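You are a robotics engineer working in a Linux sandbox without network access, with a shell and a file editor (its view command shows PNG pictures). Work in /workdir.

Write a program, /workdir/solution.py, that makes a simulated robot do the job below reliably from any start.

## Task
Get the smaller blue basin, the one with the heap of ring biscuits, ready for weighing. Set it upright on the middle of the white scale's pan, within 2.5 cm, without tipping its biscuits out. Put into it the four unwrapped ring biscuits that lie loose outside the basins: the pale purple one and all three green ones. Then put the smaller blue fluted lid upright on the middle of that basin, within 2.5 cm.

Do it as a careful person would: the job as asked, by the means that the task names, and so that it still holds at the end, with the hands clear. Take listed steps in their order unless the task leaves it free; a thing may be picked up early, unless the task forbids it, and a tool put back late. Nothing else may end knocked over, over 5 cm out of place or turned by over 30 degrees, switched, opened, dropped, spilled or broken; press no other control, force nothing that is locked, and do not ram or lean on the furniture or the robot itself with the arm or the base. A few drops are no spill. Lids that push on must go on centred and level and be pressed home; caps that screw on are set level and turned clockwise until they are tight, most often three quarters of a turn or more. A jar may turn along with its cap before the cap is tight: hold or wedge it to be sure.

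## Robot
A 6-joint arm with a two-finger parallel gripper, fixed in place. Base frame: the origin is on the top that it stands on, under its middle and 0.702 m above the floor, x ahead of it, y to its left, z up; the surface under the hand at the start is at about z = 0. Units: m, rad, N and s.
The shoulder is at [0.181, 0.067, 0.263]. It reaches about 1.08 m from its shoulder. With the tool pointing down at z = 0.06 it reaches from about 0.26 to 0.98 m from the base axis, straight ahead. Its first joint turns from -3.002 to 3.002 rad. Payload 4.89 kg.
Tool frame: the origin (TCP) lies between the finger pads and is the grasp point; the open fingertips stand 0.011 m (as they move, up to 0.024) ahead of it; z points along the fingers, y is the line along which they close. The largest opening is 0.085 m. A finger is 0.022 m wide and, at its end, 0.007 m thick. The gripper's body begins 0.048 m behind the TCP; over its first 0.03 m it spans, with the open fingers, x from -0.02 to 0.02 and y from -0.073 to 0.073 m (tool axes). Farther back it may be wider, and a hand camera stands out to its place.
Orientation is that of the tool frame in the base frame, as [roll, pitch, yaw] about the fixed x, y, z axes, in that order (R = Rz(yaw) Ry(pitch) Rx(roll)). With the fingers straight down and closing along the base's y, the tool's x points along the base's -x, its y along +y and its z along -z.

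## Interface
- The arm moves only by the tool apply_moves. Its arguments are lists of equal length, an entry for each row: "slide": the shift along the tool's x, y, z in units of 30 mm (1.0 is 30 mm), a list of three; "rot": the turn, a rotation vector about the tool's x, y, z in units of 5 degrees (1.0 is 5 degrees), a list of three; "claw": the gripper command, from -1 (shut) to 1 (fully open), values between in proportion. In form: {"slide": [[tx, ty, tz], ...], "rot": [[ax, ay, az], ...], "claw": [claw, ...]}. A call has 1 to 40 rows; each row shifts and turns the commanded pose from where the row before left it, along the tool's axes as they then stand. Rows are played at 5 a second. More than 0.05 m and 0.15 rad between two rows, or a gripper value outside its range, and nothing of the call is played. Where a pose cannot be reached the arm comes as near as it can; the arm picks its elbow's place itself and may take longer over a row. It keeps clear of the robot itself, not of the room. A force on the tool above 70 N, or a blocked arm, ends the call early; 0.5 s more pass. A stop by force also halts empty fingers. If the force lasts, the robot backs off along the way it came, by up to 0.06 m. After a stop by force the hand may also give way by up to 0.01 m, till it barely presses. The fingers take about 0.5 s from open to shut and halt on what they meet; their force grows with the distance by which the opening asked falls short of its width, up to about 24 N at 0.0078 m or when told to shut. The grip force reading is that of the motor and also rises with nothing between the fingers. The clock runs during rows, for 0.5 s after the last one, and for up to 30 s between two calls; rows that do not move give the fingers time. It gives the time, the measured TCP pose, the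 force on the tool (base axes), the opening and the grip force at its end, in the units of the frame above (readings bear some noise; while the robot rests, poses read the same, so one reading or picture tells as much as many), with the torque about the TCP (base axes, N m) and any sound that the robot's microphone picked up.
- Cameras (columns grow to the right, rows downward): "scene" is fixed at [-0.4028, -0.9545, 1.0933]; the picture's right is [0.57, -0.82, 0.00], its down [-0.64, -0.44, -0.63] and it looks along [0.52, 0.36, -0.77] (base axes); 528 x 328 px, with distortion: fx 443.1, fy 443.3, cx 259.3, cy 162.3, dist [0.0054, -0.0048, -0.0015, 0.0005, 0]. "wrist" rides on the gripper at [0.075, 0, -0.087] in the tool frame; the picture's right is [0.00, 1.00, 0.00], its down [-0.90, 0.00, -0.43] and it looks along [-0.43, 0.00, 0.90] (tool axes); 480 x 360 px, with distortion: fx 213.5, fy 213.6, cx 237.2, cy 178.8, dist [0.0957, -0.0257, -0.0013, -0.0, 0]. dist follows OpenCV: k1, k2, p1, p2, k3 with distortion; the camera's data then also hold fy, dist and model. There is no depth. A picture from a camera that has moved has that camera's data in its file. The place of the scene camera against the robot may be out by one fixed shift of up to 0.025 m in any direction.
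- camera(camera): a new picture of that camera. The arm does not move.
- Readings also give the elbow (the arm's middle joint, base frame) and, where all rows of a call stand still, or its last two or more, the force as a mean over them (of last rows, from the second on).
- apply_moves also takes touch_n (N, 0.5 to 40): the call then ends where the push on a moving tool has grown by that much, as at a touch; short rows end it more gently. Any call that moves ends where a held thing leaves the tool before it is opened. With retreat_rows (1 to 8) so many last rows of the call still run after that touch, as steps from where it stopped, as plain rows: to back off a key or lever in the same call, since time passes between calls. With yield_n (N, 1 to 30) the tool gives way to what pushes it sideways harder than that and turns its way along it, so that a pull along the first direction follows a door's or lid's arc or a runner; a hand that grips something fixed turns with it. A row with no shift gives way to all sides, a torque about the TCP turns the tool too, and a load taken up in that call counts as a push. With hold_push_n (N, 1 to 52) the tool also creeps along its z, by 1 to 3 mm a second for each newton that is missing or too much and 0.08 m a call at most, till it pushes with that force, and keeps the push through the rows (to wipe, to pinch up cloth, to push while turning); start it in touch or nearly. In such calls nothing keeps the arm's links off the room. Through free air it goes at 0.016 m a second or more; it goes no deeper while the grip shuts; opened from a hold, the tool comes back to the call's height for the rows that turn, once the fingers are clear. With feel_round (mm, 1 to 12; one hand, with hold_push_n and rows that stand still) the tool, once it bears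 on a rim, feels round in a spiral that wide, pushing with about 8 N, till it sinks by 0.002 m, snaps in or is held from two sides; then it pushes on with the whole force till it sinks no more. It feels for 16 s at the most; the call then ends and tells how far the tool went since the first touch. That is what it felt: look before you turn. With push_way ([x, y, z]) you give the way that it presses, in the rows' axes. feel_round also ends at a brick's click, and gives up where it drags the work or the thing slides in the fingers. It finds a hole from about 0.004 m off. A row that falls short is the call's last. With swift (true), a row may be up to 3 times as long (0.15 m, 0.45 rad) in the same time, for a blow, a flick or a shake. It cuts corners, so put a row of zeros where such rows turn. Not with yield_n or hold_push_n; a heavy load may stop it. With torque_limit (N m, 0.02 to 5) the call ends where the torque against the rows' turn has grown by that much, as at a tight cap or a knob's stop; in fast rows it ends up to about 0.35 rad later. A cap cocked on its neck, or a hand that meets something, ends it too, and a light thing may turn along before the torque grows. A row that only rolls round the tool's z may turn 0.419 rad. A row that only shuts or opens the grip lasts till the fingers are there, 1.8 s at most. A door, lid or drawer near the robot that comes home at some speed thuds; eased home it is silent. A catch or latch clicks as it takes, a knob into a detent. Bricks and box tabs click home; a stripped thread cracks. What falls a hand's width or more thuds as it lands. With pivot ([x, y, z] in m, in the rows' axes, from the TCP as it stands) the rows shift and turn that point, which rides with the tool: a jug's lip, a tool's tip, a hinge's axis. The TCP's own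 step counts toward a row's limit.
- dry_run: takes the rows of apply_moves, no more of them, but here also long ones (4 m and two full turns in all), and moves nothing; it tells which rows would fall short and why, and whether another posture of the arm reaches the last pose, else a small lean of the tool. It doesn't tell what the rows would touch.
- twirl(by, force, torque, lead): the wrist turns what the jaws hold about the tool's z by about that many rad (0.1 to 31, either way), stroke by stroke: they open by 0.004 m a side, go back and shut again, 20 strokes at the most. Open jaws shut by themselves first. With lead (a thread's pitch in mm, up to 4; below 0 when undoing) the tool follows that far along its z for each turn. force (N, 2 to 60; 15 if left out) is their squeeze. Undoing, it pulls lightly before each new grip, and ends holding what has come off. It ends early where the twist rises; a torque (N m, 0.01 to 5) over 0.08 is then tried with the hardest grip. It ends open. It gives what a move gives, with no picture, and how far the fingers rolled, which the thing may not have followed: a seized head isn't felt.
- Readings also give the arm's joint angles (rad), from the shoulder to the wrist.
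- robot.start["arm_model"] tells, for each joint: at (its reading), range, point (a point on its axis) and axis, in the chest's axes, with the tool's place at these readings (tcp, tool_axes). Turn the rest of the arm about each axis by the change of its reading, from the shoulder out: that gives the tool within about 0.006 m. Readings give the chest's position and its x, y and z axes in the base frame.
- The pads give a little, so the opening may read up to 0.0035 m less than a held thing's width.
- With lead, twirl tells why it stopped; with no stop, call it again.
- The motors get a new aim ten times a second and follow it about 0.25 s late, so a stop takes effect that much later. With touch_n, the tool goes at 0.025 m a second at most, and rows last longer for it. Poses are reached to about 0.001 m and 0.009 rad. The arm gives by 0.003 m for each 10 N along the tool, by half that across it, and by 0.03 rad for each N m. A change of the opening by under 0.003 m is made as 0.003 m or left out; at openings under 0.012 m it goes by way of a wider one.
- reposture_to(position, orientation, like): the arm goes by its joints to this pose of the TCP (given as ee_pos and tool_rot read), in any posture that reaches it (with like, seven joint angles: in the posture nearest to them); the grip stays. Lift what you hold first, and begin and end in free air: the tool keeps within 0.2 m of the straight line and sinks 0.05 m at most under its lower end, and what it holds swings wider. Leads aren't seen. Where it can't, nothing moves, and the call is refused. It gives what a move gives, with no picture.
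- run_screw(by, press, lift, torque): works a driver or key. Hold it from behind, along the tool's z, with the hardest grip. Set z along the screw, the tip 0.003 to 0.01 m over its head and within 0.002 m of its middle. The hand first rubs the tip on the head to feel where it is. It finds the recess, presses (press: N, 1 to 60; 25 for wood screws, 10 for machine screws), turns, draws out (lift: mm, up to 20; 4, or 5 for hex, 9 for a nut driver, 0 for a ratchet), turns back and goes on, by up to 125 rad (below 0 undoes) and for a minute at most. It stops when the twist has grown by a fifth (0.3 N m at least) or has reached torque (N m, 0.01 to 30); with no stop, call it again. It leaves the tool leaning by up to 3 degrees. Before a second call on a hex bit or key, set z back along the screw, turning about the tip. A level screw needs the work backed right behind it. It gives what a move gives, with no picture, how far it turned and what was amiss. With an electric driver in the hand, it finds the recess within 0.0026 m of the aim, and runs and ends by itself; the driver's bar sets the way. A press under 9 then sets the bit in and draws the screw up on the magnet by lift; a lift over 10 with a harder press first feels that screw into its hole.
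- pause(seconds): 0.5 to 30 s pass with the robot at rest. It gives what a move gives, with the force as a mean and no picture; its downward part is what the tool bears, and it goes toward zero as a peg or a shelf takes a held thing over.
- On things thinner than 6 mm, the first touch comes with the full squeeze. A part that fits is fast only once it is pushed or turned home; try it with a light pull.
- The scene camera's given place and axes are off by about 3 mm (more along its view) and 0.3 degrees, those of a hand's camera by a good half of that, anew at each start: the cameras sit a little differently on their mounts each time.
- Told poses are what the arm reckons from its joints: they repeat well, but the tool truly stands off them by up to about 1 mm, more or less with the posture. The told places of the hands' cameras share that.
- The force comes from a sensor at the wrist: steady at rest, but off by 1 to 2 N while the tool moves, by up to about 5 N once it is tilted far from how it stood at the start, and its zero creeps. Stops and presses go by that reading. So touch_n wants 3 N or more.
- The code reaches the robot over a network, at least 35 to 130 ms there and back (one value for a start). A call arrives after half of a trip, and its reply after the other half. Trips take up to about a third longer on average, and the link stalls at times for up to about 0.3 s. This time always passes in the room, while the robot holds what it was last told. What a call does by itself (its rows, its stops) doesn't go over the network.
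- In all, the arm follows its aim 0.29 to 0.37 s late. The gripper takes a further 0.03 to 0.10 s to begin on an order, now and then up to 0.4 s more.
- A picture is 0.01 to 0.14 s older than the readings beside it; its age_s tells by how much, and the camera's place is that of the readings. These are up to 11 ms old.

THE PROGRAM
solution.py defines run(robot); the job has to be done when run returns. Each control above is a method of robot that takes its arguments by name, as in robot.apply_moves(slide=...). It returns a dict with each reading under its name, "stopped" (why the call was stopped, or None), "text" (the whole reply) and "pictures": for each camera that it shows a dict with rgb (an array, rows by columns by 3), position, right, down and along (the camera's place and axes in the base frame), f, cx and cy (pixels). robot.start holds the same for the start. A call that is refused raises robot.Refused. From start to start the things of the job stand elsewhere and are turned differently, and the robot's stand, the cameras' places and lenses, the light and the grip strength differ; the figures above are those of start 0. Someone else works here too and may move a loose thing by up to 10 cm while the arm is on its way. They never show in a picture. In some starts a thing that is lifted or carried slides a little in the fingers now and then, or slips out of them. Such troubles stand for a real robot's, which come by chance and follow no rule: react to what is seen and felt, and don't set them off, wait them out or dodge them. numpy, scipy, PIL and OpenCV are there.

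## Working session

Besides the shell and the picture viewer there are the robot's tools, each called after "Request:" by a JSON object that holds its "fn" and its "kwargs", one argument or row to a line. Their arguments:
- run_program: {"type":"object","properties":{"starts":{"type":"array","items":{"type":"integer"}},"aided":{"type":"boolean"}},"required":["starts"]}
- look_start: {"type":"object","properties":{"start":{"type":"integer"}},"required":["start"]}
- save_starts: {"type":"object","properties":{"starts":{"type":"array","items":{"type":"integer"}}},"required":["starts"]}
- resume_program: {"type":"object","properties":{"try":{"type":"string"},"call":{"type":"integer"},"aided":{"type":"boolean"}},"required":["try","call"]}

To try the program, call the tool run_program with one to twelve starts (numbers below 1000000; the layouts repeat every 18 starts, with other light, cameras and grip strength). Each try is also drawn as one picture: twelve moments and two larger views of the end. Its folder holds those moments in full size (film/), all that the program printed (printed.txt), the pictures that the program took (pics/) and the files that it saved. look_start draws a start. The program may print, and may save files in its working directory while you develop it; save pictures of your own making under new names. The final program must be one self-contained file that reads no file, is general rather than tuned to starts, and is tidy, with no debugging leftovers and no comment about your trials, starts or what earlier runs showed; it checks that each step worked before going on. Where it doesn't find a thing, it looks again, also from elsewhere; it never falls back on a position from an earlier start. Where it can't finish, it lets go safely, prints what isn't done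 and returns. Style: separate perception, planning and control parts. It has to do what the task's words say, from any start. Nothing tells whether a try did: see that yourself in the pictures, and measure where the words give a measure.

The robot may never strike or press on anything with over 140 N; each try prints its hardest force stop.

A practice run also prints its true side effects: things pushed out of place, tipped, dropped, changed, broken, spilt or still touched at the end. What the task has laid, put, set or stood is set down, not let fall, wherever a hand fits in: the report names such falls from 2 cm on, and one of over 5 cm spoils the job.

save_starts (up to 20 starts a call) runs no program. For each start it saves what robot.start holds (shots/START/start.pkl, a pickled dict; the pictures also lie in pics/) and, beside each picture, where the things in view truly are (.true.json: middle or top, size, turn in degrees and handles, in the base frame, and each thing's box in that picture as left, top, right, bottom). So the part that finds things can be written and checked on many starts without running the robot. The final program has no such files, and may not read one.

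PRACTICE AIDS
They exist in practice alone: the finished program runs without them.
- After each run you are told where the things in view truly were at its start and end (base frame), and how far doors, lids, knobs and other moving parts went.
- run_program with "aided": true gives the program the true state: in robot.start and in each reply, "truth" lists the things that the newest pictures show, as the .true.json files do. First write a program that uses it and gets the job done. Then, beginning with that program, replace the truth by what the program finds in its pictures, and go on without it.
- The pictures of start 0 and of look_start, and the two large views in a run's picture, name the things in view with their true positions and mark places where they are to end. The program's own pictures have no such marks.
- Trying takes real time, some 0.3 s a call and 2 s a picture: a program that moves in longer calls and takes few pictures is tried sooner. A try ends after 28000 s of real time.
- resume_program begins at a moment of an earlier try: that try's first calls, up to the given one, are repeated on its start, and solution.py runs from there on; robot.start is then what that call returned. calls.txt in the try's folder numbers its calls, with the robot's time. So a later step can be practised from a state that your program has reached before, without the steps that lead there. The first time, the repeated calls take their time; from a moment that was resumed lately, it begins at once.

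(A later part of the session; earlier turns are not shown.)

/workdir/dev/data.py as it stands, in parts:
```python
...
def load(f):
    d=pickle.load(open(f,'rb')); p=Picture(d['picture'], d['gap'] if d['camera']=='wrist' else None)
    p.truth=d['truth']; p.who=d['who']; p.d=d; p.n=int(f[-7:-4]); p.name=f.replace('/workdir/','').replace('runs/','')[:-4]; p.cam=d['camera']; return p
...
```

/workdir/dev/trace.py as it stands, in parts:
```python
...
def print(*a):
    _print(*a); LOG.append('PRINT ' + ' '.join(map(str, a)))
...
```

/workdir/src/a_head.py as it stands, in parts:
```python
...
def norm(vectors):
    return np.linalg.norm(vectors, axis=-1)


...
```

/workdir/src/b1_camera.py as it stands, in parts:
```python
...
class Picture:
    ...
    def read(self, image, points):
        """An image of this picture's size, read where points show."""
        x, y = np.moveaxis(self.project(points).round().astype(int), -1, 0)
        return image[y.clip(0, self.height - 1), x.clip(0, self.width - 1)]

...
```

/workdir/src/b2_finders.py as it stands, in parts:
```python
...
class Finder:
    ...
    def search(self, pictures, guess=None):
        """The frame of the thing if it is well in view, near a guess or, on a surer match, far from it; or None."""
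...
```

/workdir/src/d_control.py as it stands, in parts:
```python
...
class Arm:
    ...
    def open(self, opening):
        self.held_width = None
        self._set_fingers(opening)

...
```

Request:
{"fn": "run_program", "kwargs": {
  "starts": [15,46,53,55,58],
  "aided": true
}}

```text
start 15: the program ran to its end; ended at 410 s after 277 calls; force stops 0; side effects: none; picture: runs/023_start15/film.png
truly, at the start (base frame, m): small serving basin middle [0.343, -0.371, 0.034], turned 135.0 degrees; scale pan top [0.124, -0.765, 0.043], turned 16.0 degrees; ring biscuit middle [0.434, -0.45, 0.007], turned 165.0 degrees; ring biscuit middle [0.631, -0.441, 0.008], turned 122.0 degrees; ring biscuit middle [0.103, -0.338, 0.014], turned 128.0 degrees; ring biscuit middle [0.448, -0.24, 0.008], turned -54.0 degrees; small fluted lid middle [0.3, -0.695, 0.028], turned 132.0 degrees; rubber scrap middle [0.129, -0.602, 0.008], turned 135.0 degrees; ring biscuit middle [0.281, -0.392, 0.019], turned -38.0 degrees; crumpled film bag middle [0.06, -0.389, 0.008], its own corners [[0.051, -0.322, 0.008], [-0.004, -0.366, 0.009], [0.066, -0.452, 0.007], [0.12, -0.408, 0.007]], 100% lying open; ring biscuit middle [0.341, -0.394, 0.03], turned 149.0 degrees; ring biscuit middle [0.313, -0.369, 0.026], turned -145.0 degrees; ring biscuit middle [0.325, -0.417, 0.011], turned -28.0 degrees; ring biscuit middle [0.3, -0.377, 0.011], turned 32.0 degrees; four-ring packet middle [0.371, -0.587, 0.012], turned 128.0 degrees; ring biscuit middle [0.359, -0.38, 0.017], turned -118.0 degrees
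truly, at the end (base frame, m): small serving basin middle [0.121, -0.766, 0.077], turned -164.0 degrees; small fluted lid middle [0.121, -0.765, 0.125], turned -164.0 degrees; scale tare key middle [0.2, -0.838, 0.033], slid to -0.0 (shut 0.0, open 0.002); digital scale middle [0.129, -0.78, 0.024], turned 16.0 degrees; wallet flap middle [-0.027, -0.772, 0.026], turned to -0.0 degrees (shut 0.0, open 175.0); rubber scrap middle [0.129, -0.602, 0.008], turned 135.0 degrees; paper receipt middle [-0.029, -0.742, 0.019], its own corners [[0.012, -0.724, 0.019], [-0.018, -0.698, 0.019], [-0.07, -0.759, 0.019], [-0.039, -0.785, 0.019]], 100% lying open; leather wallet middle [-0.03, -0.775, 0.013], turned 132.0 degrees; ring biscuit packet middle [-0.002, -0.889, 0.015], turned 144.0 degrees; ring biscuit packet middle [0.01, -0.93, 0.026], turned -171.0 degrees; phone neck holder middle [0.14, -1.038, 0.015], turned 135.0 degrees; ring biscuit packet middle [-0.051, -0.891, 0.023], turned -172.0 degrees; ring biscuit packet middle [-0.073, -0.857, 0.023], turned 173.0 degrees; ring biscuit packet middle [-0.068, -0.965, 0.045], turned -128.0 degrees; ring biscuit packet middle [-0.064, -0.955, 0.029], turned 169.0 degrees; four-ring packet middle [0.373, -0.584, 0.012], turned 131.0 degrees
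truly, parts that move: scale tare key slides from 0 (shut) to 2 (open) mm: -0 at the start, -0 to -0 on the way, -0 at the end; scale power key slides from 0 (shut) to 2 (open) mm: -0 at the start, -0 to -0 on the way, -0 at the end; wallet flap turns from 0 (shut) to 175 (open) degrees: -0 at the start, -0 to -0 on the way, -0 at the end
faults ['slip_ring', 'slip_basin']
Looking again, as what was held slipped out of the fingers.
Looking again, as what was held slipped out of the fingers.
The job is done.
calls 277 time 409.6 cpu 55.1

start 46: the program ran to its end; ended at 436 s after 289 calls; force stops 0; side effects: none; picture: runs/023_start46/film.png
truly, at the start (base frame, m): small serving basin middle [0.343, -0.442, 0.034], turned 135.0 degrees; scale pan top [0.124, -0.836, 0.043], turned 16.0 degrees; ring biscuit middle [0.41, -0.547, 0.007], turned 49.0 degrees; ring biscuit middle [0.61, -0.773, 0.008], turned 159.0 degrees; ring biscuit middle [0.026, -0.62, 0.014], turned 3.0 degrees; ring biscuit middle [0.536, -0.46, 0.008], turned -68.0 degrees; small fluted lid middle [0.3, -0.766, 0.028], turned 132.0 degrees; ring biscuit middle [0.281, -0.462, 0.019], turned -38.0 degrees; ring biscuit middle [0.313, -0.439, 0.026], turned -145.0 degrees; ring biscuit middle [0.341, -0.465, 0.03], turned 149.0 degrees; crumpled film bag middle [0.06, -0.46, 0.008], its own corners [[0.051, -0.392, 0.008], [-0.004, -0.436, 0.009], [0.066, -0.522, 0.007], [0.12, -0.478, 0.007]], 100% lying open; ring biscuit middle [0.3, -0.448, 0.011], turned 32.0 degrees; ring biscuit middle [0.325, -0.488, 0.011], turned -28.0 degrees; ring biscuit middle [0.333, -0.433, 0.011], turned -74.0 degrees; ring biscuit middle [0.359, -0.45, 0.017], turned -118.0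 degrees; rubber scrap middle [0.129, -0.673, 0.008], turned 135.0 degrees
truly, at the end (base frame, m): small serving basin middle [0.127, -0.835, 0.077], turned -164.0 degrees; small fluted lid middle [0.127, -0.836, 0.125], turned -164.0 degrees; digital scale middle [0.129, -0.851, 0.024], turned 16.0 degrees; wallet flap middle [-0.027, -0.843, 0.026], turned to -0.0 degrees (shut 0.0, open 175.0); scale tare key middle [0.2, -0.909, 0.033], slid to -0.0 (shut 0.0, open 0.002); leather wallet middle [-0.03, -0.846, 0.013], turned 132.0 degrees; ring biscuit packet middle [-0.002, -0.96, 0.015], turned 144.0 degrees; ring biscuit packet middle [0.01, -1.001, 0.026], turned -171.0 degrees; ring biscuit packet middle [-0.051, -0.962, 0.023], turned -172.0 degrees; ring biscuit packet middle [-0.073, -0.927, 0.023], turned 173.0 degrees; ring biscuit packet middle [-0.068, -1.036, 0.045], turned -128.0 degrees; ring biscuit packet middle [-0.064, -1.026, 0.029], turned 169.0 degrees; four-ring packet middle [-0.111, -0.976, 0.03], turned 156.0 degrees; rubber scrap middle [0.129, -0.673, 0.008], turned 135.0 degrees; four-ring packet middle [-0.081, -1.006, 0.014], turned 166.0 degrees; four-ring packet middle [-0.129, -0.944, 0.014], turned 133.0 degrees
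truly, parts that move: wallet flap turns from 0 (shut) to 175 (open) degrees: -0 at the start, -0 to -0 on the way, -0 at the end; scale power key slides from 0 (shut) to 2 (open) mm: -0 at the start, -0 to -0 on the way, -0 at the end; scale tare key slides from 0 (shut) to 2 (open) mm: -0 at the start, -0 to -0 on the way, -0 at the end
faults ['slip_basin', 'slip_ring']
Looking again, as what was held slipped out of the fingers.
Looking again, as what was held slipped out of the fingers.
The job is done.
calls 289 time 435.5 cpu 65.3

start 53: the program ran to its end; ended at 489 s after 315 calls; force stops 0; side effects: biscuit broken; picture: runs/023_start53/film.png
truly, at the start (base frame, m): small serving basin middle [0.414, -0.442, 0.034], turned 135.0 degrees; scale pan top [0.195, -0.836, 0.043], turned 16.0 degrees; ring biscuit middle [0.526, -0.502, 0.007], turned 136.0 degrees; ring biscuit middle [0.687, -0.593, 0.008], turned 130.0 degrees; ring biscuit middle [0.004, -0.689, 0.014], turned 103.0 degrees; ring biscuit middle [0.472, -0.569, 0.008], turned -54.0 degrees; small fluted lid middle [0.371, -0.766, 0.028], turned 132.0 degrees; ring biscuit middle [0.412, -0.465, 0.03], turned 149.0 degrees; ring biscuit middle [0.384, -0.439, 0.026], turned -145.0 degrees; ring biscuit middle [0.455, -0.439, 0.025], turned 81.0 degrees; ring biscuit middle [0.352, -0.462, 0.019], turned -38.0 degrees; ring biscuit middle [0.43, -0.45, 0.017], turned -118.0 degrees; ring biscuit middle [0.396, -0.488, 0.011], turned -28.0 degrees; ring biscuit middle [0.37, -0.448, 0.011], turned 32.0 degrees; ring biscuit middle [0.404, -0.433, 0.011], turned -74.0 degrees; ring biscuit middle [0.464, -0.424, 0.011], turned 129.0 degrees
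truly, at the end (base frame, m): small serving basin middle [0.195, -0.83, 0.077], turned -167.0 degrees; scale pan top [0.195, -0.836, 0.043], turned 16.0 degrees; ring biscuit middle [0.223, -0.82, 0.059], turned 125.0 degrees; ring biscuit middle [-14.248, 3.925, -60.694], turned 131.0 degrees; ring biscuit middle [0.227, -0.862, 0.06], turned 0.0 degrees; ring biscuit middle [0.167, -0.801, 0.062], turned -127.0 degrees; small fluted lid middle [0.371, -0.766, 0.028], turned 132.0 degrees; crumpled film bag middle [0.131, -0.46, 0.008], its own corners [[0.121, -0.392, 0.008], [0.067, -0.436, 0.009], [0.137, -0.522, 0.007], [0.191, -0.478, 0.007]], 100% lying open
truly, parts that move: wallet flap turns from 0 (shut) to 175 (open) degrees: -0 at the start, -0 to -0 on the way, -0 at the end; scale tare key slides from 0 (shut) to 2 (open) mm: -0 at the start, -0 to -0 on the way, -0 at the end
faults ['slip_ring', 'slip_basin']
Looking again, as what was held slipped out of the fingers.
Looking again, as the fingers stopped at 0.029 m instead of 0.036 m.
Stopped, as no loose green ring biscuit was found. Not done: put the loose biscuits into the basin; put the lid on the basin.
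calls 315 time 489.0 cpu 112.1

start 55: the program ran to its end; ended at 485 s after 323 calls; force stops 0; side effects: none; picture: runs/023_start55/film.png
truly, at the start (base frame, m): small serving basin middle [0.343, -0.442, 0.034], turned 135.0 degrees; scale pan top [0.124, -0.836, 0.043], turned 16.0 degrees; ring biscuit middle [0.414, -0.537, 0.007], turned -92.0 degrees; ring biscuit middle [0.571, -0.539, 0.008], turned -64.0 degrees; ring biscuit middle [0.219, -0.559, 0.014], turned 93.0 degrees; ring biscuit middle [0.524, -0.469, 0.008], turned 112.0 degrees; small fluted lid middle [0.3, -0.766, 0.028], turned 132.0 degrees; ring biscuit middle [0.385, -0.439, 0.025], turned 81.0 degrees; ring biscuit middle [0.393, -0.424, 0.011], turned 129.0 degrees; ring biscuit middle [0.313, -0.439, 0.026], turned -145.0 degrees; ring biscuit middle [0.333, -0.433, 0.011], turned -74.0 degrees; ring biscuit middle [0.359, -0.45, 0.017], turned -118.0 degrees; ring biscuit middle [0.341, -0.465, 0.03], turned 149.0 degrees; ring biscuit middle [0.3, -0.448, 0.011], turned 32.0 degrees; ring biscuit middle [0.281, -0.462, 0.019], turned -38.0 degrees; ring biscuit middle [0.325, -0.488, 0.011], turned -28.0 degrees
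truly, at the end (base frame, m): small serving basin middle [0.124, -0.838, 0.077], turned -162.0 degrees; small fluted lid middle [0.126, -0.839, 0.125], turned -162.0 degrees; digital scale middle [0.129, -0.851, 0.024], turned 16.0 degrees; wallet flap middle [-0.027, -0.843, 0.026], turned to -0.0 degrees (shut 0.0, open 175.0); scale tare key middle [0.199, -0.909, 0.033], slid to -0.0 (shut 0.0, open 0.002); leather wallet middle [-0.03, -0.846, 0.013], turned 132.0 degrees; ring biscuit packet middle [-0.002, -0.96, 0.015], turned 144.0 degrees; ring biscuit packet middle [0.01, -1.001, 0.026], turned -171.0 degrees; ring biscuit packet middle [-0.051, -0.962, 0.023], turned -172.0 degrees; ring biscuit packet middle [-0.073, -0.927, 0.023], turned 173.0 degrees; ring biscuit packet middle [-0.068, -1.036, 0.045], turned -128.0 degrees; ring biscuit packet middle [-0.064, -1.026, 0.029], turned 169.0 degrees; four-ring packet middle [-0.111, -0.976, 0.03], turned 156.0 degrees; rubber scrap middle [0.129, -0.673, 0.008], turned 135.0 degrees; four-ring packet middle [-0.081, -1.006, 0.014], turned 166.0 degrees; four-ring packet middle [-0.129, -0.944, 0.014], turned 133.0 degrees
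truly, parts that move: scale tare key slides from 0 (shut) to 2 (open) mm: -0 at the start, -0 to -0 on the way, -0 at the end; scale power key slides from 0 (shut) to 2 (open) mm: -0 at the start, -0 to -0 on the way, -0 at the end; wallet flap turns from 0 (shut) to 175 (open) degrees: -0 at the start, -0 to -0 on the way, -0 at the end
faults ['slip_basin', 'slip_ring']
Looking again, as what was held slipped out of the fingers.
Looking again, as the basin is not where it was.
Looking again, as the basin is not where it was.
Looking again, as the basin is not where it was.
Looking again, as what was held slipped out of the fingers.
The job is done.
calls 323 time 485.0 cpu 96.4

start 58: the program ran to its end; ended at 524 s after 335 calls; force stops 0; side effects: none; picture: runs/023_start58/film.png
truly, at the start (base frame, m): small serving basin middle [0.414, -0.442, 0.034], turned 135.0 degrees; scale pan top [0.195, -0.836, 0.043], turned 16.0 degrees; ring biscuit middle [0.545, -0.523, 0.007], turned -137.0 degrees; ring biscuit middle [0.738, -0.643, 0.008], turned 171.0 degrees; ring biscuit middle [0.236, -0.602, 0.014], turned -126.0 degrees; ring biscuit middle [0.566, -0.335, 0.008], turned -118.0 degrees; small fluted lid middle [0.371, -0.766, 0.028], turned 132.0 degrees; large fluted lid middle [-0.201, -0.635, 0.27], turned 126.0 degrees; crumpled film bag middle [0.131, -0.46, 0.008], its own corners [[0.121, -0.392, 0.008], [0.067, -0.436, 0.009], [0.137, -0.522, 0.007], [0.191, -0.478, 0.007]], 100% lying open; top peel-off strip middle [-0.25, -0.464, 0.251], its own corners [[-0.218, -0.479, 0.252], [-0.278, -0.443, 0.251], [-0.282, -0.449, 0.251], [-0.222, -0.485, 0.252]], 100% lying open; rubber scrap middle [0.2, -0.673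, 0.008], turned 135.0 degrees; spare self-seal bag middle [-0.275, -0.509, 0.25], its own corners [[-0.216, -0.475, 0.249], [-0.278, -0.442, 0.249], [-0.33, -0.539, 0.25], [-0.269, -0.572, 0.251]], 100% lying open; spare self-seal bag middle [-0.276, -0.512, 0.248], its own corners [[-0.218, -0.477, 0.248], [-0.28, -0.444, 0.248], [-0.331, -0.542, 0.248], [-0.269, -0.575, 0.248]], 100% lying open; top self-seal bag middle [-0.276, -0.506, 0.252], its own corners [[-0.216, -0.475, 0.251], [-0.275, -0.438, 0.251], [-0.333, -0.532, 0.252], [-0.274, -0.569, 0.252]], 100% lying open; spare self-seal bag middle [-0.278, -0.508, 0.249], its own corners [[-0.217, -0.479, 0.249], [-0.275, -0.44, 0.248], [-0.336, -0.532, 0.249], [-0.278, -0.571, 0.249]], 100% lying open; spare self-seal bag middle [-0.279, -0.511, 0.247], its own corners [[-0.219, -0.48, 0.247], [-0.278, -0.443, 0.247], [-0.337, -0.537, 0.247], [-0.277, -0.574, 0.247]], 100% lying open
truly, at the end (base frame, m): small serving basin middle [0.19, -0.825, 0.077], turned -164.0 degrees; small fluted lid middle [0.188, -0.824, 0.125], turned -163.0 degrees; digital scale middle [0.199, -0.851, 0.024], turned 16.0 degrees; scale tare key middle [0.27, -0.909, 0.033], slid to -0.0 (shut 0.0, open 0.002); rubber scrap middle [0.2, -0.673, 0.008], turned 135.0 degrees; wallet flap middle [0.044, -0.843, 0.026], turned to -0.0 degrees (shut 0.0, open 175.0); paper receipt middle [0.042, -0.812, 0.019], its own corners [[0.083, -0.794, 0.019], [0.052, -0.769, 0.019], [0.001, -0.83, 0.019], [0.031, -0.856, 0.019]], 100% lying open; ring biscuit packet middle [0.069, -0.96, 0.015], turned 144.0 degrees; ring biscuit packet middle [0.081, -1.001, 0.026], turned -171.0 degrees; four-ring packet middle [0.443, -0.655, 0.012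], turned 132.0 degrees; ring biscuit packet middle [0.019, -0.962, 0.023], turned -172.0 degrees; ring biscuit packet middle [-0.003, -0.927, 0.023], turned 173.0 degrees; phone neck holder middle [0.211, -1.109, 0.015], turned 135.0 degrees; full carrier bag middle [0.552, -0.686, 0.029], turned 123.0 degrees; ring biscuit packet middle [0.003, -1.036, 0.045], turned -128.0 degrees; ring biscuit packet middle [0.007, -1.026, 0.029], turned 169.0 degrees
truly, parts that move: scale tare key slides from 0 (shut) to 2 (open) mm: -0 at the start, -0 to -0 on the way, -0 at the end; wallet flap turns from 0 (shut) to 175 (open) degrees: -0 at the start, -0 to -0 on the way, -0 at the end
faults ['slip_ring', 'slip_basin']
Looking again, as what was held slipped out of the fingers.
Looking again, as the basin is not where it was.
Looking again, as the basin is not where it was.
Looking again, as what was held slipped out of the fingers.
The job is done.
calls 335 time 524.0 cpu 101.6
```

```bash
cd /workdir && grep -n -B24 -A3 "PRINT Looking again, as the fingers" runs/023_start53/log.txt | cut -c1-260; echo; grep -A22 "FAULT slip_basin" runs/023_start55/log.txt | cut -c1-200 | grep -v "picture wrist"; grep -B3 "basin is not" runs/023_start5[58]/log.txt | cut -c1-220
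```

```text
222-201 t=312.0 _take_pair>reach>follow rows=15 p=[0.6404, -0.6265, 0.1772] rpy=[180.0, -13.0, 17.0] F=[-0.3, 0.0, -0.4] T=[0.03, -0.11, 0.0] gap=0.0444 sq=0.0  
223-202 picture wrist ['_check_ring', '_take_pair', 'picture']
224-203 t=313.6 _take_pair>go>follow rows=4 p=[0.6283, -0.5862, 0.1733] rpy=[-180.0, -12.0, 17.0] F=[-0.3, -0.4, -0.1] T=[0.08, -0.09, 0.03] gap=0.0444 sq=0.0  
225-204 picture wrist ['_check_ring', '_take_pair', 'picture']
226-   rings (0.8s): p [ 0.667 -0.558  0.001] 2.51, g [ 0.688 -0.594  0.002] 0.40, g [ 0.769 -0.848  0.003] 1.50
227-205 t=316.2 take_ring>take_ring>open rows=2 p=[0.6283, -0.5863, 0.1733] rpy=[-180.0, -12.0, 17.0] F=[-0.3, -0.5, 0.1] T=[0.1, -0.08, 0.02] gap=0.0563 sq=0.1  
228-207 t=318.7 take_ring>reach>follow rows=7 p=[0.6876, -0.5933, 0.0779] rpy=[180.0, 0.0, 30.0] F=[-0.3, -0.5, 0.0] T=[0.07, -0.05, 0.01] gap=0.0563 sq=0.1  
229-208 picture wrist ['take_ring', 'glance_at_ring', 'picture']
230-   rings (0.4s): g [ 0.687 -0.594  0.002] 0.58
231-209 t=320.9 take_ring>go>follow rows=4 p=[0.6868, -0.5944, 0.0462] rpy=[-180.0, -0.0, 30.0] F=[-0.5, -0.6, -0.6] T=[0.11, -0.08, 0.0] gap=0.0563 sq=0.1  
232-210 t=324.0 take_ring>take_ring>feel_toward rows=13 p=[0.687, -0.5943, 0.0194] rpy=[180.0, 0.0, 30.0] F=[-0.3, 0.1, 0.8] T=[0.0, -0.07, -0.01] gap=0.0563 sq=0.4 stopped in row 13: the force on the tool changed by as much as was asked; the commanded pose no
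233-211 t=325.5 take_ring>go>follow rows=4 p=[0.6865, -0.5942, 0.0256] rpy=[180.0, 0.0, 30.0] F=[-0.5, 0.0, -0.8] T=[0.01, -0.08, -0.04] gap=0.0563 sq=0.0  
234-212 t=326.8 take_ring>take_ring>grip_gently rows=2 p=[0.6865, -0.5942, 0.0255] rpy=[180.0, 0.0, 30.0] F=[-0.5, -0.1, -0.7] T=[0.02, -0.07, -0.04] gap=0.0403 sq=0.0  
235-213 t=328.1 take_ring>take_ring>grip_gently rows=2 p=[0.6868, -0.5944, 0.0249] rpy=[180.0, 0.0, 30.0] F=[-0.6, 0.1, -0.1] T=[0.0, -0.11, -0.01] gap=0.0347 sq=0.0 stopped in row 2: the held thing left the tool; the commanded pose is now the measured one 
236-214 t=329.2 take_ring>take_ring>grip_gently rows=2 p=[0.6867, -0.5942, 0.0252] rpy=[180.0, 0.0, 30.0] F=[-0.9, 0.1, -0.6] T=[0.0, -0.14, 0.0] gap=0.0388 sq=0.1  
237-215 t=330.4 take_ring>take_ring>grip_gently rows=2 p=[0.6867, -0.5942, 0.0251] rpy=[180.0, 0.0, 30.0] F=[-0.8, 0.1, -0.4] T=[0.0, -0.14, -0.01] gap=0.0339 sq=0.0  
238-216 t=331.5 take_ring>take_ring>grip_gently rows=2 p=[0.6867, -0.5942, 0.0251] rpy=[180.0, 0.0, 30.0] F=[-0.8, 0.0, -0.4] T=[0.01, -0.13, -0.01] gap=0.0381 sq=0.2  
239-217 t=332.8 take_ring>take_ring>grip_gently rows=2 p=[0.6867, -0.5942, 0.0252] rpy=[180.0, 0.0, 30.0] F=[-0.8, 0.2, -0.4] T=[-0.02, -0.14, 0.0] gap=0.0329 sq=0.1  
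240-218 t=333.9 take_ring>take_ring>grip_gently rows=2 p=[0.6867, -0.5942, 0.0252] rpy=[180.0, 0.0, 30.0] F=[-0.9, 0.0, -0.3] T=[0.01, -0.15, -0.01] gap=0.0367 sq=0.0  
241-219 t=334.9 take_ring>take_ring>grip_gently rows=2 p=[0.6867, -0.5942, 0.0252] rpy=[180.0, 0.0, 30.0] F=[-0.8, -0.2, -0.2] T=[0.05, -0.14, 0.0] gap=0.0318 sq=0.0  
242-220 t=336.0 take_ring>take_ring>grip_gently rows=2 p=[0.6867, -0.5942, 0.0251] rpy=[180.0, 0.0, 30.0] F=[-0.9, 0.1, -0.5] T=[0.01, -0.15, -0.01] gap=0.0347 sq=0.0  
243-221 t=337.1 take_ring>take_ring>grip_gently rows=2 p=[0.6867, -0.5942, 0.0251] rpy=[180.0, 0.0, 30.0] F=[-1.0, 0.0, -0.5] T=[0.01, -0.16, -0.01] gap=0.0301 sq=0.1  
244-222 t=338.4 take_ring>take_ring>grip_gently rows=2 p=[0.6867, -0.5942, 0.0251] rpy=[180.0, 0.0, 30.0] F=[-0.8, 0.2, -0.4] T=[0.0, -0.14, 0.0] gap=0.0339 sq=0.0  
245-223 t=339.7 take_ring>take_ring>grip_gently rows=2 p=[0.6867, -0.5942, 0.0251] rpy=[180.0, 0.0, 30.0] F=[-0.7, 0.1, -0.7] T=[0.0, -0.13, 0.0] gap=0.0287 sq=0.0  
246:PRINT Looking again, as the fingers stopped at 0.029 m instead of 0.036 m.
247-224 t=340.9 _draw_back>_release>open rows=2 p=[0.6867, -0.5942, 0.0251] rpy=[180.0, 0.0, 30.0] F=[-0.9, 0.1, -0.5] T=[0.0, -0.15, -0.01] gap=0.042 sq=0.0  
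248-225 t=342.4 _draw_back>go>follow rows=4 p=[0.687, -0.5946, 0.0753] rpy=[180.0, 0.0, 30.0] F=[-0.7, -0.2, -0.6] T=[0.04, -0.1, -0.04] gap=0.042 sq=0.0  
249-227 t=344.7 _take_pair>reach>follow rows=7 p=[0.6647, -0.6467, 0.1709] rpy=[180.0, -13.0, 47.0] F=[0.0, -0.3, -0.2] T=[0.06, -0.06, 0.02] gap=0.042 sq=0.0  

PRINT FAULT slip_basin 11/29 at [ 0.268 -0.581  0.112]
42 t=71.4 _carry_to>reach>carry_ rows=2 p=[0.2682, -0.5806, 0.1114] rpy=[149.0, 1.0, 67.0] F=[0.5, 0.6, -1.8] T=[-0.11, 0.0, -0.07] gap=0.0276 sq=0.3  
43 t=72.5 _carry_to>reach>carry_ rows=2 p=[0.2683, -0.5806, 0.1114] rpy=[149.0, 1.0, 67.0] F=[0.4, 0.5, -1.8] T=[-0.09, -0.01, -0.06] gap=0.0276 sq=0.2  
44 t=74.0 carry_>go>follow rows=4 p=[0.2593, -0.5767, 0.1286] rpy=[149.0, 1.0, 67.0] F=[1.1, 0.0, -1.4] T=[-0.04, 0.04, -0.04] gap=0.0273 sq=0.2  
45 t=75.3 _carry_to>reach>carry_ rows=2 p=[0.2594, -0.5767, 0.1286] rpy=[149.0, 1.0, 67.0] F=[1.0, 0.2, -1.3] T=[-0.06, 0.04, -0.06] gap=0.0 sq=23.1  
PRINT Looking again, as what was held slipped out of the fingers.
46 t=76.8 _draw_back>_release>open rows=2 p=[0.2594, -0.5766, 0.1286] rpy=[149.0, 1.0, 67.0] F=[1.0, 0.2, -1.5] T=[-0.07, 0.02, -0.06] gap=0.0418 sq=0.1  
47 t=78.2 _draw_back>go>follow rows=4 p=[0.2354, -0.5662, 0.1715] rpy=[149.0, 1.0, 67.0] F=[1.1, 0.6, -1.2] T=[-0.1, 0.06, -0.07] gap=0.0418 sq=0.1  
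49 t=81.0 _take_pair>reach>follow rows=9 p=[0.2857, -0.6516, 0.1717] rpy=[-180.0, -12.0, 83.0] F=[-0.2, -0.4, 0.3] T=[0.06, 0.01, -0.03] gap=0.0418 sq=0.0  
51 t=82.5 _take_pair>go>follow rows=4 p=[0.3272, -0.6563, 0.1719] rpy=[180.0, -12.0, 83.0] F=[-0.6, -0.4, 0.2] T=[0.06, -0.06, -0.03] gap=0.0418 sq=0.1  
   confirm basin (0.7s): [ 0.3205 -0.6166  0.0087] yaw 171.7 tilt 0.0 match 0.65 err [  0.5 -23.6   7.7] dyaw 0.7
   search basin (6.4s): [ 0.3276 -0.6038  0.0014] yaw 175.0 tilt 5.7 match 0.70 err [  7.6 -10.8   0.4] dyaw 4.0
53 t=90.5 set_basin_on_scale>set_basin_on_scale>open rows=2 p=[0.3271, -0.6564, 0.172] rpy=[180.0, -12.0, 83.0] F=[-0.4, -0.6, 0.3] T=[0.08, -0.04, -0.03] gap=0.0418 sq=0.2  
55 t=92.9 set_basin_on_scale>reach>follow rows=8 p=[0.4175, -0.6197, 0.1099] rpy=[-148.0, -5.0, 85.0] F=[-0.5, -0.9, 0.5] T=[0.11, -0.13, -0.07] gap=0.0418 sq=0.1  
   confirm basin (0.5s): [ 0.3112 -0.599   0.0008] yaw 169.4 tilt 0.0 match 0.85 err [-8.8 -6.  -0.2] dyaw -1.6
PRINT Looking again, as the basin is not where it was.
57 t=94.8 _draw_back>_release>open rows=2 p=[0.4174, -0.6198, 0.1099] rpy=[-149.0, -5.0, 85.0] F=[-0.4, -0.9, 1.0] T=[0.11, -0.16, -0.07] gap=0.0539 sq=0.1  
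58 t=96.3 _draw_back>go>follow rows=4 p=[0.4436, -0.6257, 0.1526] rpy=[-149.0, -5.0, 85.0] F=[-0.5, -1.1, 0.2] T=[0.15, -0.08, -0.11] gap=0.0539 sq=0.0  
60 t=98.6 _take_pair>reach>follow rows=7 p=[0.3245, -0.655, 0.1701] rpy=[-180.0, -13.0, 83.0] F=[0.2, -0.7, 0.1] T=[0.11, 0.03, -0.01] gap=0.0539 sq=0.1  
runs/023_start55/log.txt-55 t=92.9 set_basin_on_scale>reach>follow rows=8 p=[0.4175, -0.6197, 0.1099] rpy=[-148.0, -5.0, 85.0] F=[-0.5, -0.9, 0.5] T=[0.11, -0.13, -0.07] gap=0.0418 sq=0.1  
runs/023_start55/log.txt-56 picture wrist ['_take', 'glance', 'picture']
runs/023_start55/log.txt-   confirm basin (0.5s): [ 0.3112 -0.599   0.0008] yaw 169.4 tilt 0.0 match 0.85 err [-8.8 -6.  -0.2] dyaw -1.6
runs/023_start55/log.txt:PRINT Looking again, as the basin is not where it was.
--
runs/023_start55/log.txt-66 t=111.3 set_basin_on_scale>reach>follow rows=7 p=[0.4169, -0.5853, 0.115] rpy=[-155.0, 3.0, 81.0] F=[-0.4, -0.9, 0.5] T=[0.12, -0.13, -0.05] gap=0.0418 sq=0.1  
runs/023_start55/log.txt-67 picture wrist ['_take', 'glance', 'picture']
runs/023_start55/log.txt-   confirm basin (0.3s): [ 0.316  -0.5892 -0.0055] yaw 168.9 tilt 0.0 match 0.76 err [-4.   3.8 -6.5] dyaw -2.1
runs/023_start55/log.txt:PRINT Looking again, as the basin is not where it was.
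--
runs/023_start55/log.txt-77 t=130.2 set_basin_on_scale>reach>follow rows=8 p=[0.4301, -0.5896, 0.0974] rpy=[-145.0, 3.0, 82.0] F=[-0.3, -0.8, 0.3] T=[0.1, -0.1, -0.06] gap=0.0418 sq=0.0  
runs/023_start55/log.txt-78 picture wrist ['_take', 'glance', 'picture']
runs/023_start55/log.txt-   confirm basin (0.5s): [ 0.3168 -0.5886 -0.0032] yaw 173.9 tilt 0.0 match 0.69 err [-3.2  4.4 -4.2] dyaw 2.9
runs/023_start55/log.txt:PRINT Looking again, as the basin is not where it was.
--
runs/023_start58/log.txt-65 t=116.0 set_basin_on_scale>reach>follow rows=13 p=[0.206, -0.4916, 0.1201] rpy=[144.0, 6.0, 51.0] F=[0.1, -0.7, 0.3] T=[0.06, 0.06, 0.04] gap=0.042 sq=0.1  
runs/023_start58/log.txt-66 picture wrist ['_take', 'glance', 'picture']
runs/023_start58/log.txt-   confirm basin (0.5s): [ 0.2647 -0.5764  0.0152] yaw 146.6 tilt 0.0 match 0.76 err [-14.3 -15.4  15.2] dyaw 5.6
runs/023_start58/log.txt:PRINT Looking again, as the basin is not where it was.
--
runs/023_start58/log.txt-76 t=134.7 set_basin_on_scale>reach>follow rows=8 p=[0.3572, -0.6303, 0.1073] rpy=[-145.0, 0.0, 54.0] F=[-1.6, 0.5, 1.3] T=[-0.08, -0.26, 0.01] gap=0.042 sq=0.1  
runs/023_start58/log.txt-77 picture wrist ['_take', 'glance', 'picture']
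runs/023_start58/log.txt-   confirm basin (0.6s): [ 0.2586 -0.5721  0.0046] yaw 134.0 tilt 0.0 match 0.79 err [-20.4 -11.1   4.6] dyaw -7.0
runs/023_start58/log.txt:PRINT Looking again, as the basin is not where it was.
```

```bash
cd /workdir && cat > dev/grips.py <<'E'
import sys,re,glob,pickle,numpy as np
rows=[]
for d in sorted(sum([glob.glob('/workdir/runs/'+p+'_*') for p in sys.argv[1:]],[])):
    try: L=open(d+'/log.txt').read().split('\n')
    except FileNotFoundError: continue
    firm=max([float(re.search(r'sq=([\d.]+)',l).group(1)) for l in L if 'grip_firmly' in l] or [0])
    for k,l in enumerate(L):
        if 'glance_at_ring' in l:
            n=int(l.split()[0]); T=pickle.load(open(f'{d}/p{n:03d}.pkl','rb'))['truth'] or []
            G=[]; 
            for m in L[k+1:k+22]:
                if 'grip_gently' in m: G.append(m)
                elif G: break
            if not G: continue
            p=np.array(eval(re.search(r'p=(\[.*?\])',G[0]).group(1))); rpy=eval(re.search(r'rpy=(\[.*?\])',G[0]).group(1))
            R=[t for t in T if t['name']=='ring biscuit']
            if not R: continue
            t=min(R,key=lambda t:np.linalg.norm(np.subtract(t['centre'],p)[:2]))
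            off=np.subtract(t['centre'],p); y=np.radians(rpy[2]); side=off[0]*np.sin(y)-off[1]*np.cos(y)
            rows.append((tuple(np.round(np.array(t['size'])*1000,1)),round((rpy[2]+90-t['yaw'])%180),d.split('/')[-1],firm,int(rpy[1]),round(side*1000,1),[(round(1000*float(re.search(r'gap=([\d.]+)',g).group(1)),1),float(re.search(r'sq=([\d.]+)',g).group(1))) for g in G[1::2]][:4]))
for r in sorted(rows): print(*[str(x).replace('np.float64','') for x in r])
E
python3 dev/grips.py 018 019 020 021 022 023 | cut -c1-150
```

```text
((34.0), (34.0), (14.0)) 0 018_start43 34.0 0 1.1 [(35.2, 0.1), (34.4, 0.1), (33.9, 3.3), (33.9, 6.5)]
((34.0), (34.0), (14.0)) 12 023_start55 33.3 0 -1.7 [(35.3, 0.0), (34.1, 0.0), (33.2, 0.1), (33.2, 3.8)]
((34.0), (34.0), (14.0)) 17 023_start55 33.3 0 -0.6 [(35.7, 0.1), (33.5, 0.1), (32.9, 1.4), (32.9, 4.3)]
((34.0), (34.0), (14.0)) 24 018_start39 32.1 0 1.7 [(35.1, 0.1), (34.3, 0.0), (33.5, 3.6), (33.5, 5.6)]
((34.0), (34.0), (14.0)) 31 021_start48 19.7 0 2.0 [(34.8, 0.1), (34.0, 0.2), (34.0, 2.0), (34.0, 5.4)]
((34.0), (34.0), (14.0)) 34 018_start38 26.5 0 0.2 [(35.3, 0.1), (33.8, 0.1), (33.8, 1.1), (33.8, 4.5)]
((34.0), (34.0), (14.0)) 36 021_start42 38.2 0 0.6 [(35.1, 0.0), (34.3, 0.1), (33.5, 3.5), (33.5, 6.3)]
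((34.0), (34.0), (14.0)) 39 022_start57 43.5 0 -0.7 [(35.5, 0.0), (33.6, 0.1), (33.6, 2.5), (33.6, 6.8)]
((34.0), (34.0), (14.0)) 56 021_start46 44.2 0 -0.6 [(34.7, 0.1), (34.1, 0.2), (34.1, 2.5), (34.1, 7.0)]
((34.0), (34.0), (14.0)) 56 022_start64 28.0 0 0.9 [(35.1, 0.1), (34.3, 0.0), (33.5, 2.8), (33.5, 4.6)]
((34.0), (34.0), (14.0)) 56 023_start46 44.0 0 -0.6 [(35.3, 0.0), (34.1, 0.1), (34.1, 2.1), (34.1, 7.0)]
((34.0), (34.0), (14.0)) 92 023_start58 28.7 0 0.3 [(35.2, 0.1), (34.4, 0.1), (34.0, 3.4), (34.0, 5.0)]
((34.0), (34.0), (14.0)) 102 018_start41 32.9 0 0.7 [(34.7, 0.0), (33.5, 0.1), (33.1, 1.1), (33.1, 5.2)]
((34.0), (34.0), (14.0)) 105 022_start51 34.0 0 0.9 [(35.6, 0.2), (33.7, 0.0), (32.8, 1.4), (32.8, 4.6)]
((34.0), (34.0), (14.0)) 131 018_start28 31.1 0 -1.7 [(34.7, 0.0), (34.0, 0.0), (33.3, 0.7), (33.3, 5.4)]
((34.0), (34.0), (14.0)) 149 021_start53 43.1 0 -0.5 [(35.3, 0.0), (34.3, 0.0), (33.9, 4.9), (33.9, 7.7)]
((34.0), (34.0), (14.0)) 149 022_start35 21.4 0 0.5 [(35.2, 0.0), (34.1, 0.1), (34.1, 2.4), (34.1, 5.7)]
((34.0), (34.0), (14.0)) 149 022_start71 37.1 0 1.3 [(34.8, 0.2), (34.1, 0.3), (34.1, 1.9), (34.1, 6.5)]
((34.0), (34.0), (14.0)) 149 023_start53 42.4 0 -1.0 [(34.7, 0.1), (33.9, 0.1), (33.9, 3.5), (33.9, 6.9)]
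((34.0), (34.0), (14.0)) 150 022_start33 22.9 0 2.2 [(35.2, 0.0), (33.9, 0.0), (33.9, 3.0), (33.9, 4.5)]
((34.0), (34.0), (14.0)) 150 023_start15 43.9 0 1.1 [(34.8, 0.0), (33.9, 0.8), (33.9, 3.5), (33.9, 7.5)]
((34.0), (34.0), (14.0)) 152 018_start40 22.0 0 1.1 [(34.7, 0.0), (34.0, 0.1)]
((34.0), (34.0), (14.0)) 152 018_start40 22.0 0 1.1 [(34.7, 0.0), (34.0, 0.1), (34.0, 2.3), (34.0, 3.9)]
((34.0), (34.0), (14.0)) 152 021_start45 28.6 0 -0.6 [(34.8, 0.0), (34.0, 0.3), (34.0, 2.5), (34.0, 7.1)]
((37.0), (37.0), (15.0)) 0 018_start39 32.1 0 1.3 [(36.7, 4.3), (36.7, 8.7)]
((37.0), (37.0), (15.0)) 4 018_start43 34.0 -38 0.6 [(37.1, 4.4), (36.8, 9.1)]
((37.0), (37.0), (15.0)) 4 021_start45 28.6 0 0.1 [(36.9, 5.8)]
((37.0), (37.0), (15.0)) 8 022_start64 28.0 0 1.2 [(36.5, 3.0), (36.5, 7.2)]
((37.0), (37.0), (15.0)) 9 021_start45 28.6 0 0.9 [(36.9, 2.9), (36.9, 8.1)]
((37.0), (37.0), (15.0)) 17 021_start48 19.7 0 2.3 [(35.6, 0.6), (35.6, 3.7), (35.6, 7.3)]
((37.0), (37.0), (15.0)) 24 022_start33 22.9 0 1.1 [(36.8, 3.6), (36.8, 6.4)]
((37.0), (37.0), (15.0)) 24 023_start15 43.9 0 0.8 [(36.9, 5.3)]
((37.0), (37.0), (15.0)) 24 023_start15 43.9 0 1.5 [(36.9, 4.9), (36.9, 7.3)]
((37.0), (37.0), (15.0)) 27 021_start46 44.2 0 0.1 [(36.9, 4.7), (36.9, 8.8)]
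((37.0), (37.0), (15.0)) 28 022_start33 22.9 0 1.8 [(36.8, 2.4), (36.8, 5.8)]
((37.0), (37.0), (15.0)) 28 023_start15 43.9 0 0.4 [(36.9, 6.9)]
((37.0), (37.0), (15.0)) 28 023_start58 28.7 0 0.8 [(37.2, 5.1)]
((37.0), (37.0), (15.0)) 31 018_start39 32.1 8 1.8 [(37.3, 3.1), (37.3, 8.6)]
((37.0), (37.0), (15.0)) 31 022_start57 43.5 8 0.3 [(36.8, 5.5)]
((37.0), (37.0), (15.0)) 37 021_start45 28.6 0 1.3 [(36.4, 3.1), (36.4, 8.0)]
((37.0), (37.0), (15.0)) 39 018_start40 22.0 8 1.1 [(36.4, 2.4), (36.4, 4.5), (36.4, 7.9)]
((37.0), (37.0), (15.0)) 43 021_start42 38.2 0 -1.2 [(35.9, 2.4), (35.9, 6.8)]
((37.0), (37.0), (15.0)) 44 022_start57 43.5 0 -1.0 [(35.5, 2.5), (35.5, 7.6)]
((37.0), (37.0), (15.0)) 49 021_start42 38.2 0 -0.0 [(36.3, 4.4), (36.3, 10.5)]
((37.0), (37.0), (15.0)) 52 022_start33 22.9 -8 1.1 [(36.8, 2.5), (36.8, 4.0), (36.8, 7.7)]
((37.0), (37.0), (15.0)) 53 018_start28 31.1 -8 -1.7 [(36.3, 4.0), (36.3, 8.7)]
((37.0), (37.0), (15.0)) 54 021_start53 43.1 0 -1.9 [(36.7, 5.0), (36.7, 8.2)]
((37.0), (37.0), (15.0)) 54 023_start53 42.4 0 -1.7 [(36.7, 5.0), (36.7, 7.9)]
((37.0), (37.0), (15.0)) 55 023_start58 28.7 -32 0.7 [(36.8, 3.3), (36.8, 5.5)]
((37.0), (37.0), (15.0)) 68 023_start58 28.7 8 1.0 [(36.4, 2.8), (36.4, 4.3), (36.4, 10.1)]
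((37.0), (37.0), (15.0)) 73 018_start40 22.0 24 0.5 [(36.0, 1.1), (35.6, 3.6), (35.6, 6.7)]
((37.0), (37.0), (15.0)) 80 021_start45 28.6 0 1.6 [(36.4, 4.0), (36.0, 5.2)]
((37.0), (37.0), (15.0)) 81 021_start46 44.2 16 1.3 [(36.3, 4.0), (36.3, 7.4)]
((37.0), (37.0), (15.0)) 81 023_start46 44.0 16 1.6 [(36.3, 4.4), (36.3, 7.3)]
((37.0), (37.0), (15.0)) 82 018_start28 31.1 16 -0.4 [(36.3, 4.1), (36.3, 5.0), (36.3, 11.2)]
((37.0), (37.0), (15.0)) 82 022_start64 28.0 16 1.4 [(36.5, 3.4), (36.5, 7.7)]
((37.0), (37.0), (15.0)) 83 021_start42 38.2 0 0.2 [(36.3, 4.5), (36.3, 10.2)]
((37.0), (37.0), (15.0)) 83 023_start46 44.0 0 1.0 [(36.9, 4.5), (36.9, 7.1)]
((37.0), (37.0), (15.0)) 85 018_start41 32.9 0 0.9 [(36.7, 4.0), (36.7, 6.6)]
((37.0), (37.0), (15.0)) 86 018_start39 32.1 1 1.5 [(36.7, 3.8), (36.7, 8.6)]
((37.0), (37.0), (15.0)) 86 022_start57 43.5 0 0.9 [(36.8, 4.7), (36.8, 11.5)]
((37.0), (37.0), (15.0)) 92 022_start71 37.1 -38 -0.6 [(37.2, 5.8)]
((37.0), (37.0), (15.0)) 92 023_start53 42.4 -38 -1.6 [(37.1, 4.0), (36.7, 7.6)]
((37.0), (37.0), (15.0)) 98 018_start41 32.9 38 0.1 [(36.3, 3.4), (36.3, 5.4)]
((37.0), (37.0), (15.0)) 102 018_start28 31.1 16 -2.8 [(35.6, 2.4), (35.6, 6.1)]
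((37.0), (37.0), (15.0)) 102 023_start46 44.0 0 0.2 [(36.0, 3.2), (36.0, 7.2)]
((37.0), (37.0), (15.0)) 102 023_start55 33.3 0 -2.5 [(36.0, 2.7), (36.0, 6.0)]
((37.0), (37.0), (15.0)) 107 022_start35 21.4 -38 -0.3 [(36.0, 1.6), (36.0, 3.8), (36.0, 8.4)]
((37.0), (37.0), (15.0)) 108 021_start42 38.2 0 -0.4 [(36.3, 1.3), (35.9, 5.9)]
((37.0), (37.0), (15.0)) 111 018_start38 26.5 0 -0.1 [(36.5, 2.0), (36.5, 4.1), (36.5, 7.7)]
((37.0), (37.0), (15.0)) 112 022_start51 34.0 -8 1.0 [(36.7, 3.0), (36.7, 5.9)]
((37.0), (37.0), (15.0)) 113 021_start46 44.2 8 0.6 [(36.9, 3.4), (36.9, 7.7)]
((37.0), (37.0), (15.0)) 116 018_start43 34.0 0 0.0 [(36.8, 4.0), (36.8, 9.2)]
((37.0), (37.0), (15.0)) 126 018_start40 22.0 8 1.2 [(36.7, 2.1), (36.7, 5.0), (36.7, 8.3)]
((37.0), (37.0), (15.0)) 130 018_start38 26.5 0 0.1 [(36.5, 3.6), (36.5, 4.2), (36.5, 9.3)]
((37.0), (37.0), (15.0)) 133 022_start51 34.0 0 -0.4 [(36.1, 1.4), (36.1, 5.3)]
((37.0), (37.0), (15.0)) 140 023_start58 28.7 0 0.7 [(36.4, 0.8), (36.0, 4.5), (36.0, 7.7)]
((37.0), (37.0), (15.0)) 141 021_start48 19.7 24 2.0 [(36.4, 2.0), (36.4, 5.5)]
((37.0), (37.0), (15.0)) 144 022_start35 21.4 0 0.1 [(36.8, 2.4), (36.8, 5.8)]
((37.0), (37.0), (15.0)) 144 022_start71 37.1 0 1.3 [(36.7, 4.4), (36.7, 9.6)]
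((37.0), (37.0), (15.0)) 146 018_start38 26.5 0 0.3 [(36.9, 3.7), (36.9, 6.7)]
((37.0), (37.0), (15.0)) 155 022_start35 21.4 0 0.6 [(36.8, 3.5), (36.8, 6.0)]
((37.0), (37.0), (15.0)) 155 022_start71 37.1 0 1.5 [(36.7, 4.7), (36.7, 10.3)]
((37.0), (37.0), (15.0)) 156 018_start41 32.9 0 1.5 [(36.7, 4.4), (36.7, 6.0)]
((37.0), (37.0), (15.0)) 157 023_start15 43.9 16 2.0 [(36.3, 4.4), (36.3, 7.5)]
((37.0), (37.0), (15.0)) 159 022_start51 34.0 0 0.6 [(36.3, 3.2), (36.3, 5.8)]
((37.0), (37.0), (15.0)) 164 021_start48 19.7 0 2.4 [(35.6, 0.4), (35.6, 3.2), (35.6, 7.6)]
((37.0), (37.0), (15.0)) 166 018_start43 34.0 0 -0.5 [(35.5, 1.3), (35.5, 5.7)]
((37.0), (37.0), (15.0)) 169 023_start55 33.3 0 -0.4 [(36.0, 1.8), (36.0, 5.7)]
((37.0), (37.0), (15.0)) 170 022_start57 43.5 1 0.5 [(36.5, 2.0), (36.5, 6.8)]
((37.0), (37.0), (15.0)) 170 023_start53 42.4 0 -0.8 [(34.7, 0.0), (33.9, 0.0), (32.9, 0.1), (31.8, 0.0)]
((37.0), (37.0), (15.0)) 173 023_start55 33.3 0 -0.1 [(36.9, 4.0), (36.3, 8.3)]
((37.0), (37.0), (15.0)) 177 022_start64 28.0 0 1.4 [(36.7, 3.8), (36.7, 9.9)]
((37.0), (37.0), (15.0)) 177 023_start46 44.0 0 0.5 [(37.2, 3.5), (36.9, 7.6)]
```

```bash
cd /workdir && sed -n 208,216p runs/023_start53/calls.txt | cut -c1-200; cat dev/exp_grip.py | head -40; grep -n "grip_gently\|PRINT" runs/016_start53/log.txt | cut -c1-220 | head -20; ls runs/023_start53 | grep -v pkl
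```

```text
208 318.8 s camera
209 320.9 s apply_moves
210 324.0 s apply_moves
211 325.5 s apply_moves
212 326.8 s apply_moves
213 328.1 s apply_moves
214 329.2 s apply_moves
215 330.4 s apply_moves
216 331.5 s apply_moves

def run(robot):
    kin = Kinematics(robot.start); arm = Arm(robot, kin)
    def truth(camera='wrist'):
        c = robot.camera(camera=camera)
        return [t for t in c['truth'] if t['name'] == 'small serving basin'][0]
    def frame(t): return Frame.level([*t['centre'][:2], 0], np.radians(t['yaw']))
    t = [t for t in robot.start['truth'] if t['name'] == 'small serving basin'][0]
    home = frame(t)
    for roll, a in [(35, 0.027), (35, 0.031), (35, 0.023), (30, 0.034), (30, 0.038), (25, 0.038), (40, 0.0215), (44, 0.0145), (44, 0.0225), (50, 0.013)]:
        th = np.radians(roll); gap = 0.02275 * np.cos(th) - 0.0027 * np.sin(th)
        x, z = np.round(np.array([0.057, 0.061]) + gap / 2 * np.array([np.cos(th), -np.sin(th)]) + (0.0247 - a) * np.array([np.sin(th), np.cos(th)]), 4).tolist()
        basin = frame(t)
        grips = [basin @ wall @ hand_frame([x, 0, z], way * np.pi / 2, roll=way * np.radians(roll)) for way in (1, -1) for wall in (Frame.level(np.zeros(3), 0), HALF_TURN)]
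        grips = [g for g in grips if norm(g.origin[:2] - kin.base[:2]) > norm(basin.origin[:2] - kin.base[:2])]
        grip = min(grips, key=lambda g: abs(kin.solve(kin.encode(g)[None])[1][0]))
        path = arm.line(grip.backed_off(0.06).shifted(0.04 * UP), grip.backed_off(0.06), grip)
        if not arm.can_follow(path):
            print('out of reach', roll); continue
        arm.open(0.042); arm.follow(path[:-1])
        if arm.feel_toward(grip, 0.005) > 0.005:
            print('touch', roll); arm.go(grip.backed_off(0.06)); continue
        arm._set_fingers(0); gaps = [arm.gap]; force = arm.reading['force']
        grip = home @ basin.inverse() @ grip
        up = grip.shifted(0.05 * UP)
        swung = Frame.level(home.origin, 0) @ Frame.level(home.axes[:, 0] * 0.04, -0.3) @ Frame.level(-home.origin, 0) @ up.shifted(0.02 * UP)
        for k, goal in enumerate([up, swung, up, swung]):
            arm.go(goal, step=0.02); gaps.append(arm.gap)
            if abs(gaps[-1] - gaps[-2]) > 0.0005 or k == 3:
                t = truth(); print('    move', k, 'rel', np.round(1000 * (grip @ goal.inverse()).place(t['centre']) - 1000 * home.origin), 'tilt', t['tilt'], 'dyaw', round(t['yaw'] - np.degrees((goal @ grip.inverse() @ home).yaw)), arm.reading['stopped'] or '')
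            if arm.gap < 0.005: break
        print((roll, a, x, z), 'squeeze', arm.reading['finger_force'], 'gaps', gaps, force)
        if arm.gap > 0.005:
            arm.go(up); arm.feel_toward(grip.shifted(-0.005 * UP), 0.004)
        arm.open(0.042); arm.go(arm.frame.backed_off(0.06)); t = truth()
43:PRINT FAULT move_basin [-0.022 -0.028  0.   ]
48:PRINT Looking again, as the basin is not where it was.
92:74 t=116.8 take_ring>take_ring>grip_gently rows=2 p=[0.473, -0.5671, 0.0256] rpy=[-180.0, -0.0, 90.0] F=[0.0, -0.5, -0.3] T=[0.08, -0.03, 0.01] gap=0.0367 sq=8.9  
113:PRINT FAULT move_ring [0.07  0.018 0.   ]
118:PRINT Looking again, as the ring biscuit is not where it was.
138:117 t=172.0 take_ring>take_ring>grip_gently rows=2 p=[0.5276, -0.5017, 0.0254] rpy=[180.0, -0.0, 45.0] F=[-0.1, -0.2, -0.8] T=[0.05, -0.03, -0.02] gap=0.0339 sq=0.2  
139:118 t=173.3 take_ring>take_ring>grip_gently rows=2 p=[0.5276, -0.5017, 0.0253] rpy=[180.0, -0.0, 45.0] F=[-0.1, -0.2, -0.6] T=[0.05, -0.03, -0.02] gap=0.0339 sq=9.3  
203:181 t=223.5 take_ring>take_ring>grip_gently rows=2 p=[0.0073, -0.6911, 0.0328] rpy=[-180.0, -38.0, 105.0] F=[0.3, -1.3, -1.7] T=[0.28, 0.09, 0.02] gap=0.0371 sq=11.8  
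206:PRINT FAULT slip_ring 4/20 at [ 0.03  -0.707  0.121]
210:PRINT Looking again, as what was held slipped out of the fingers.
273:PRINT Looking again, as there is no clear way for the arm.
306:PRINT Looking again, as there is no clear way for the arm.
339:PRINT Looking again, as there is no clear way for the arm.
372:PRINT Looking again, as there is no clear way for the arm.
405:PRINT Looking again, as there is no clear way for the arm.
438:PRINT Looking again, as there is no clear way for the arm.
471:PRINT Looking again, as there is no clear way for the arm.
504:PRINT Looking again, as there is no clear way for the arm.
537:PRINT Looking again, as there is no clear way for the arm.
570:PRINT Looking again, as there is no clear way for the arm.
calls.txt
film
film.png
log.txt
pics
printed.txt
solution.py
```

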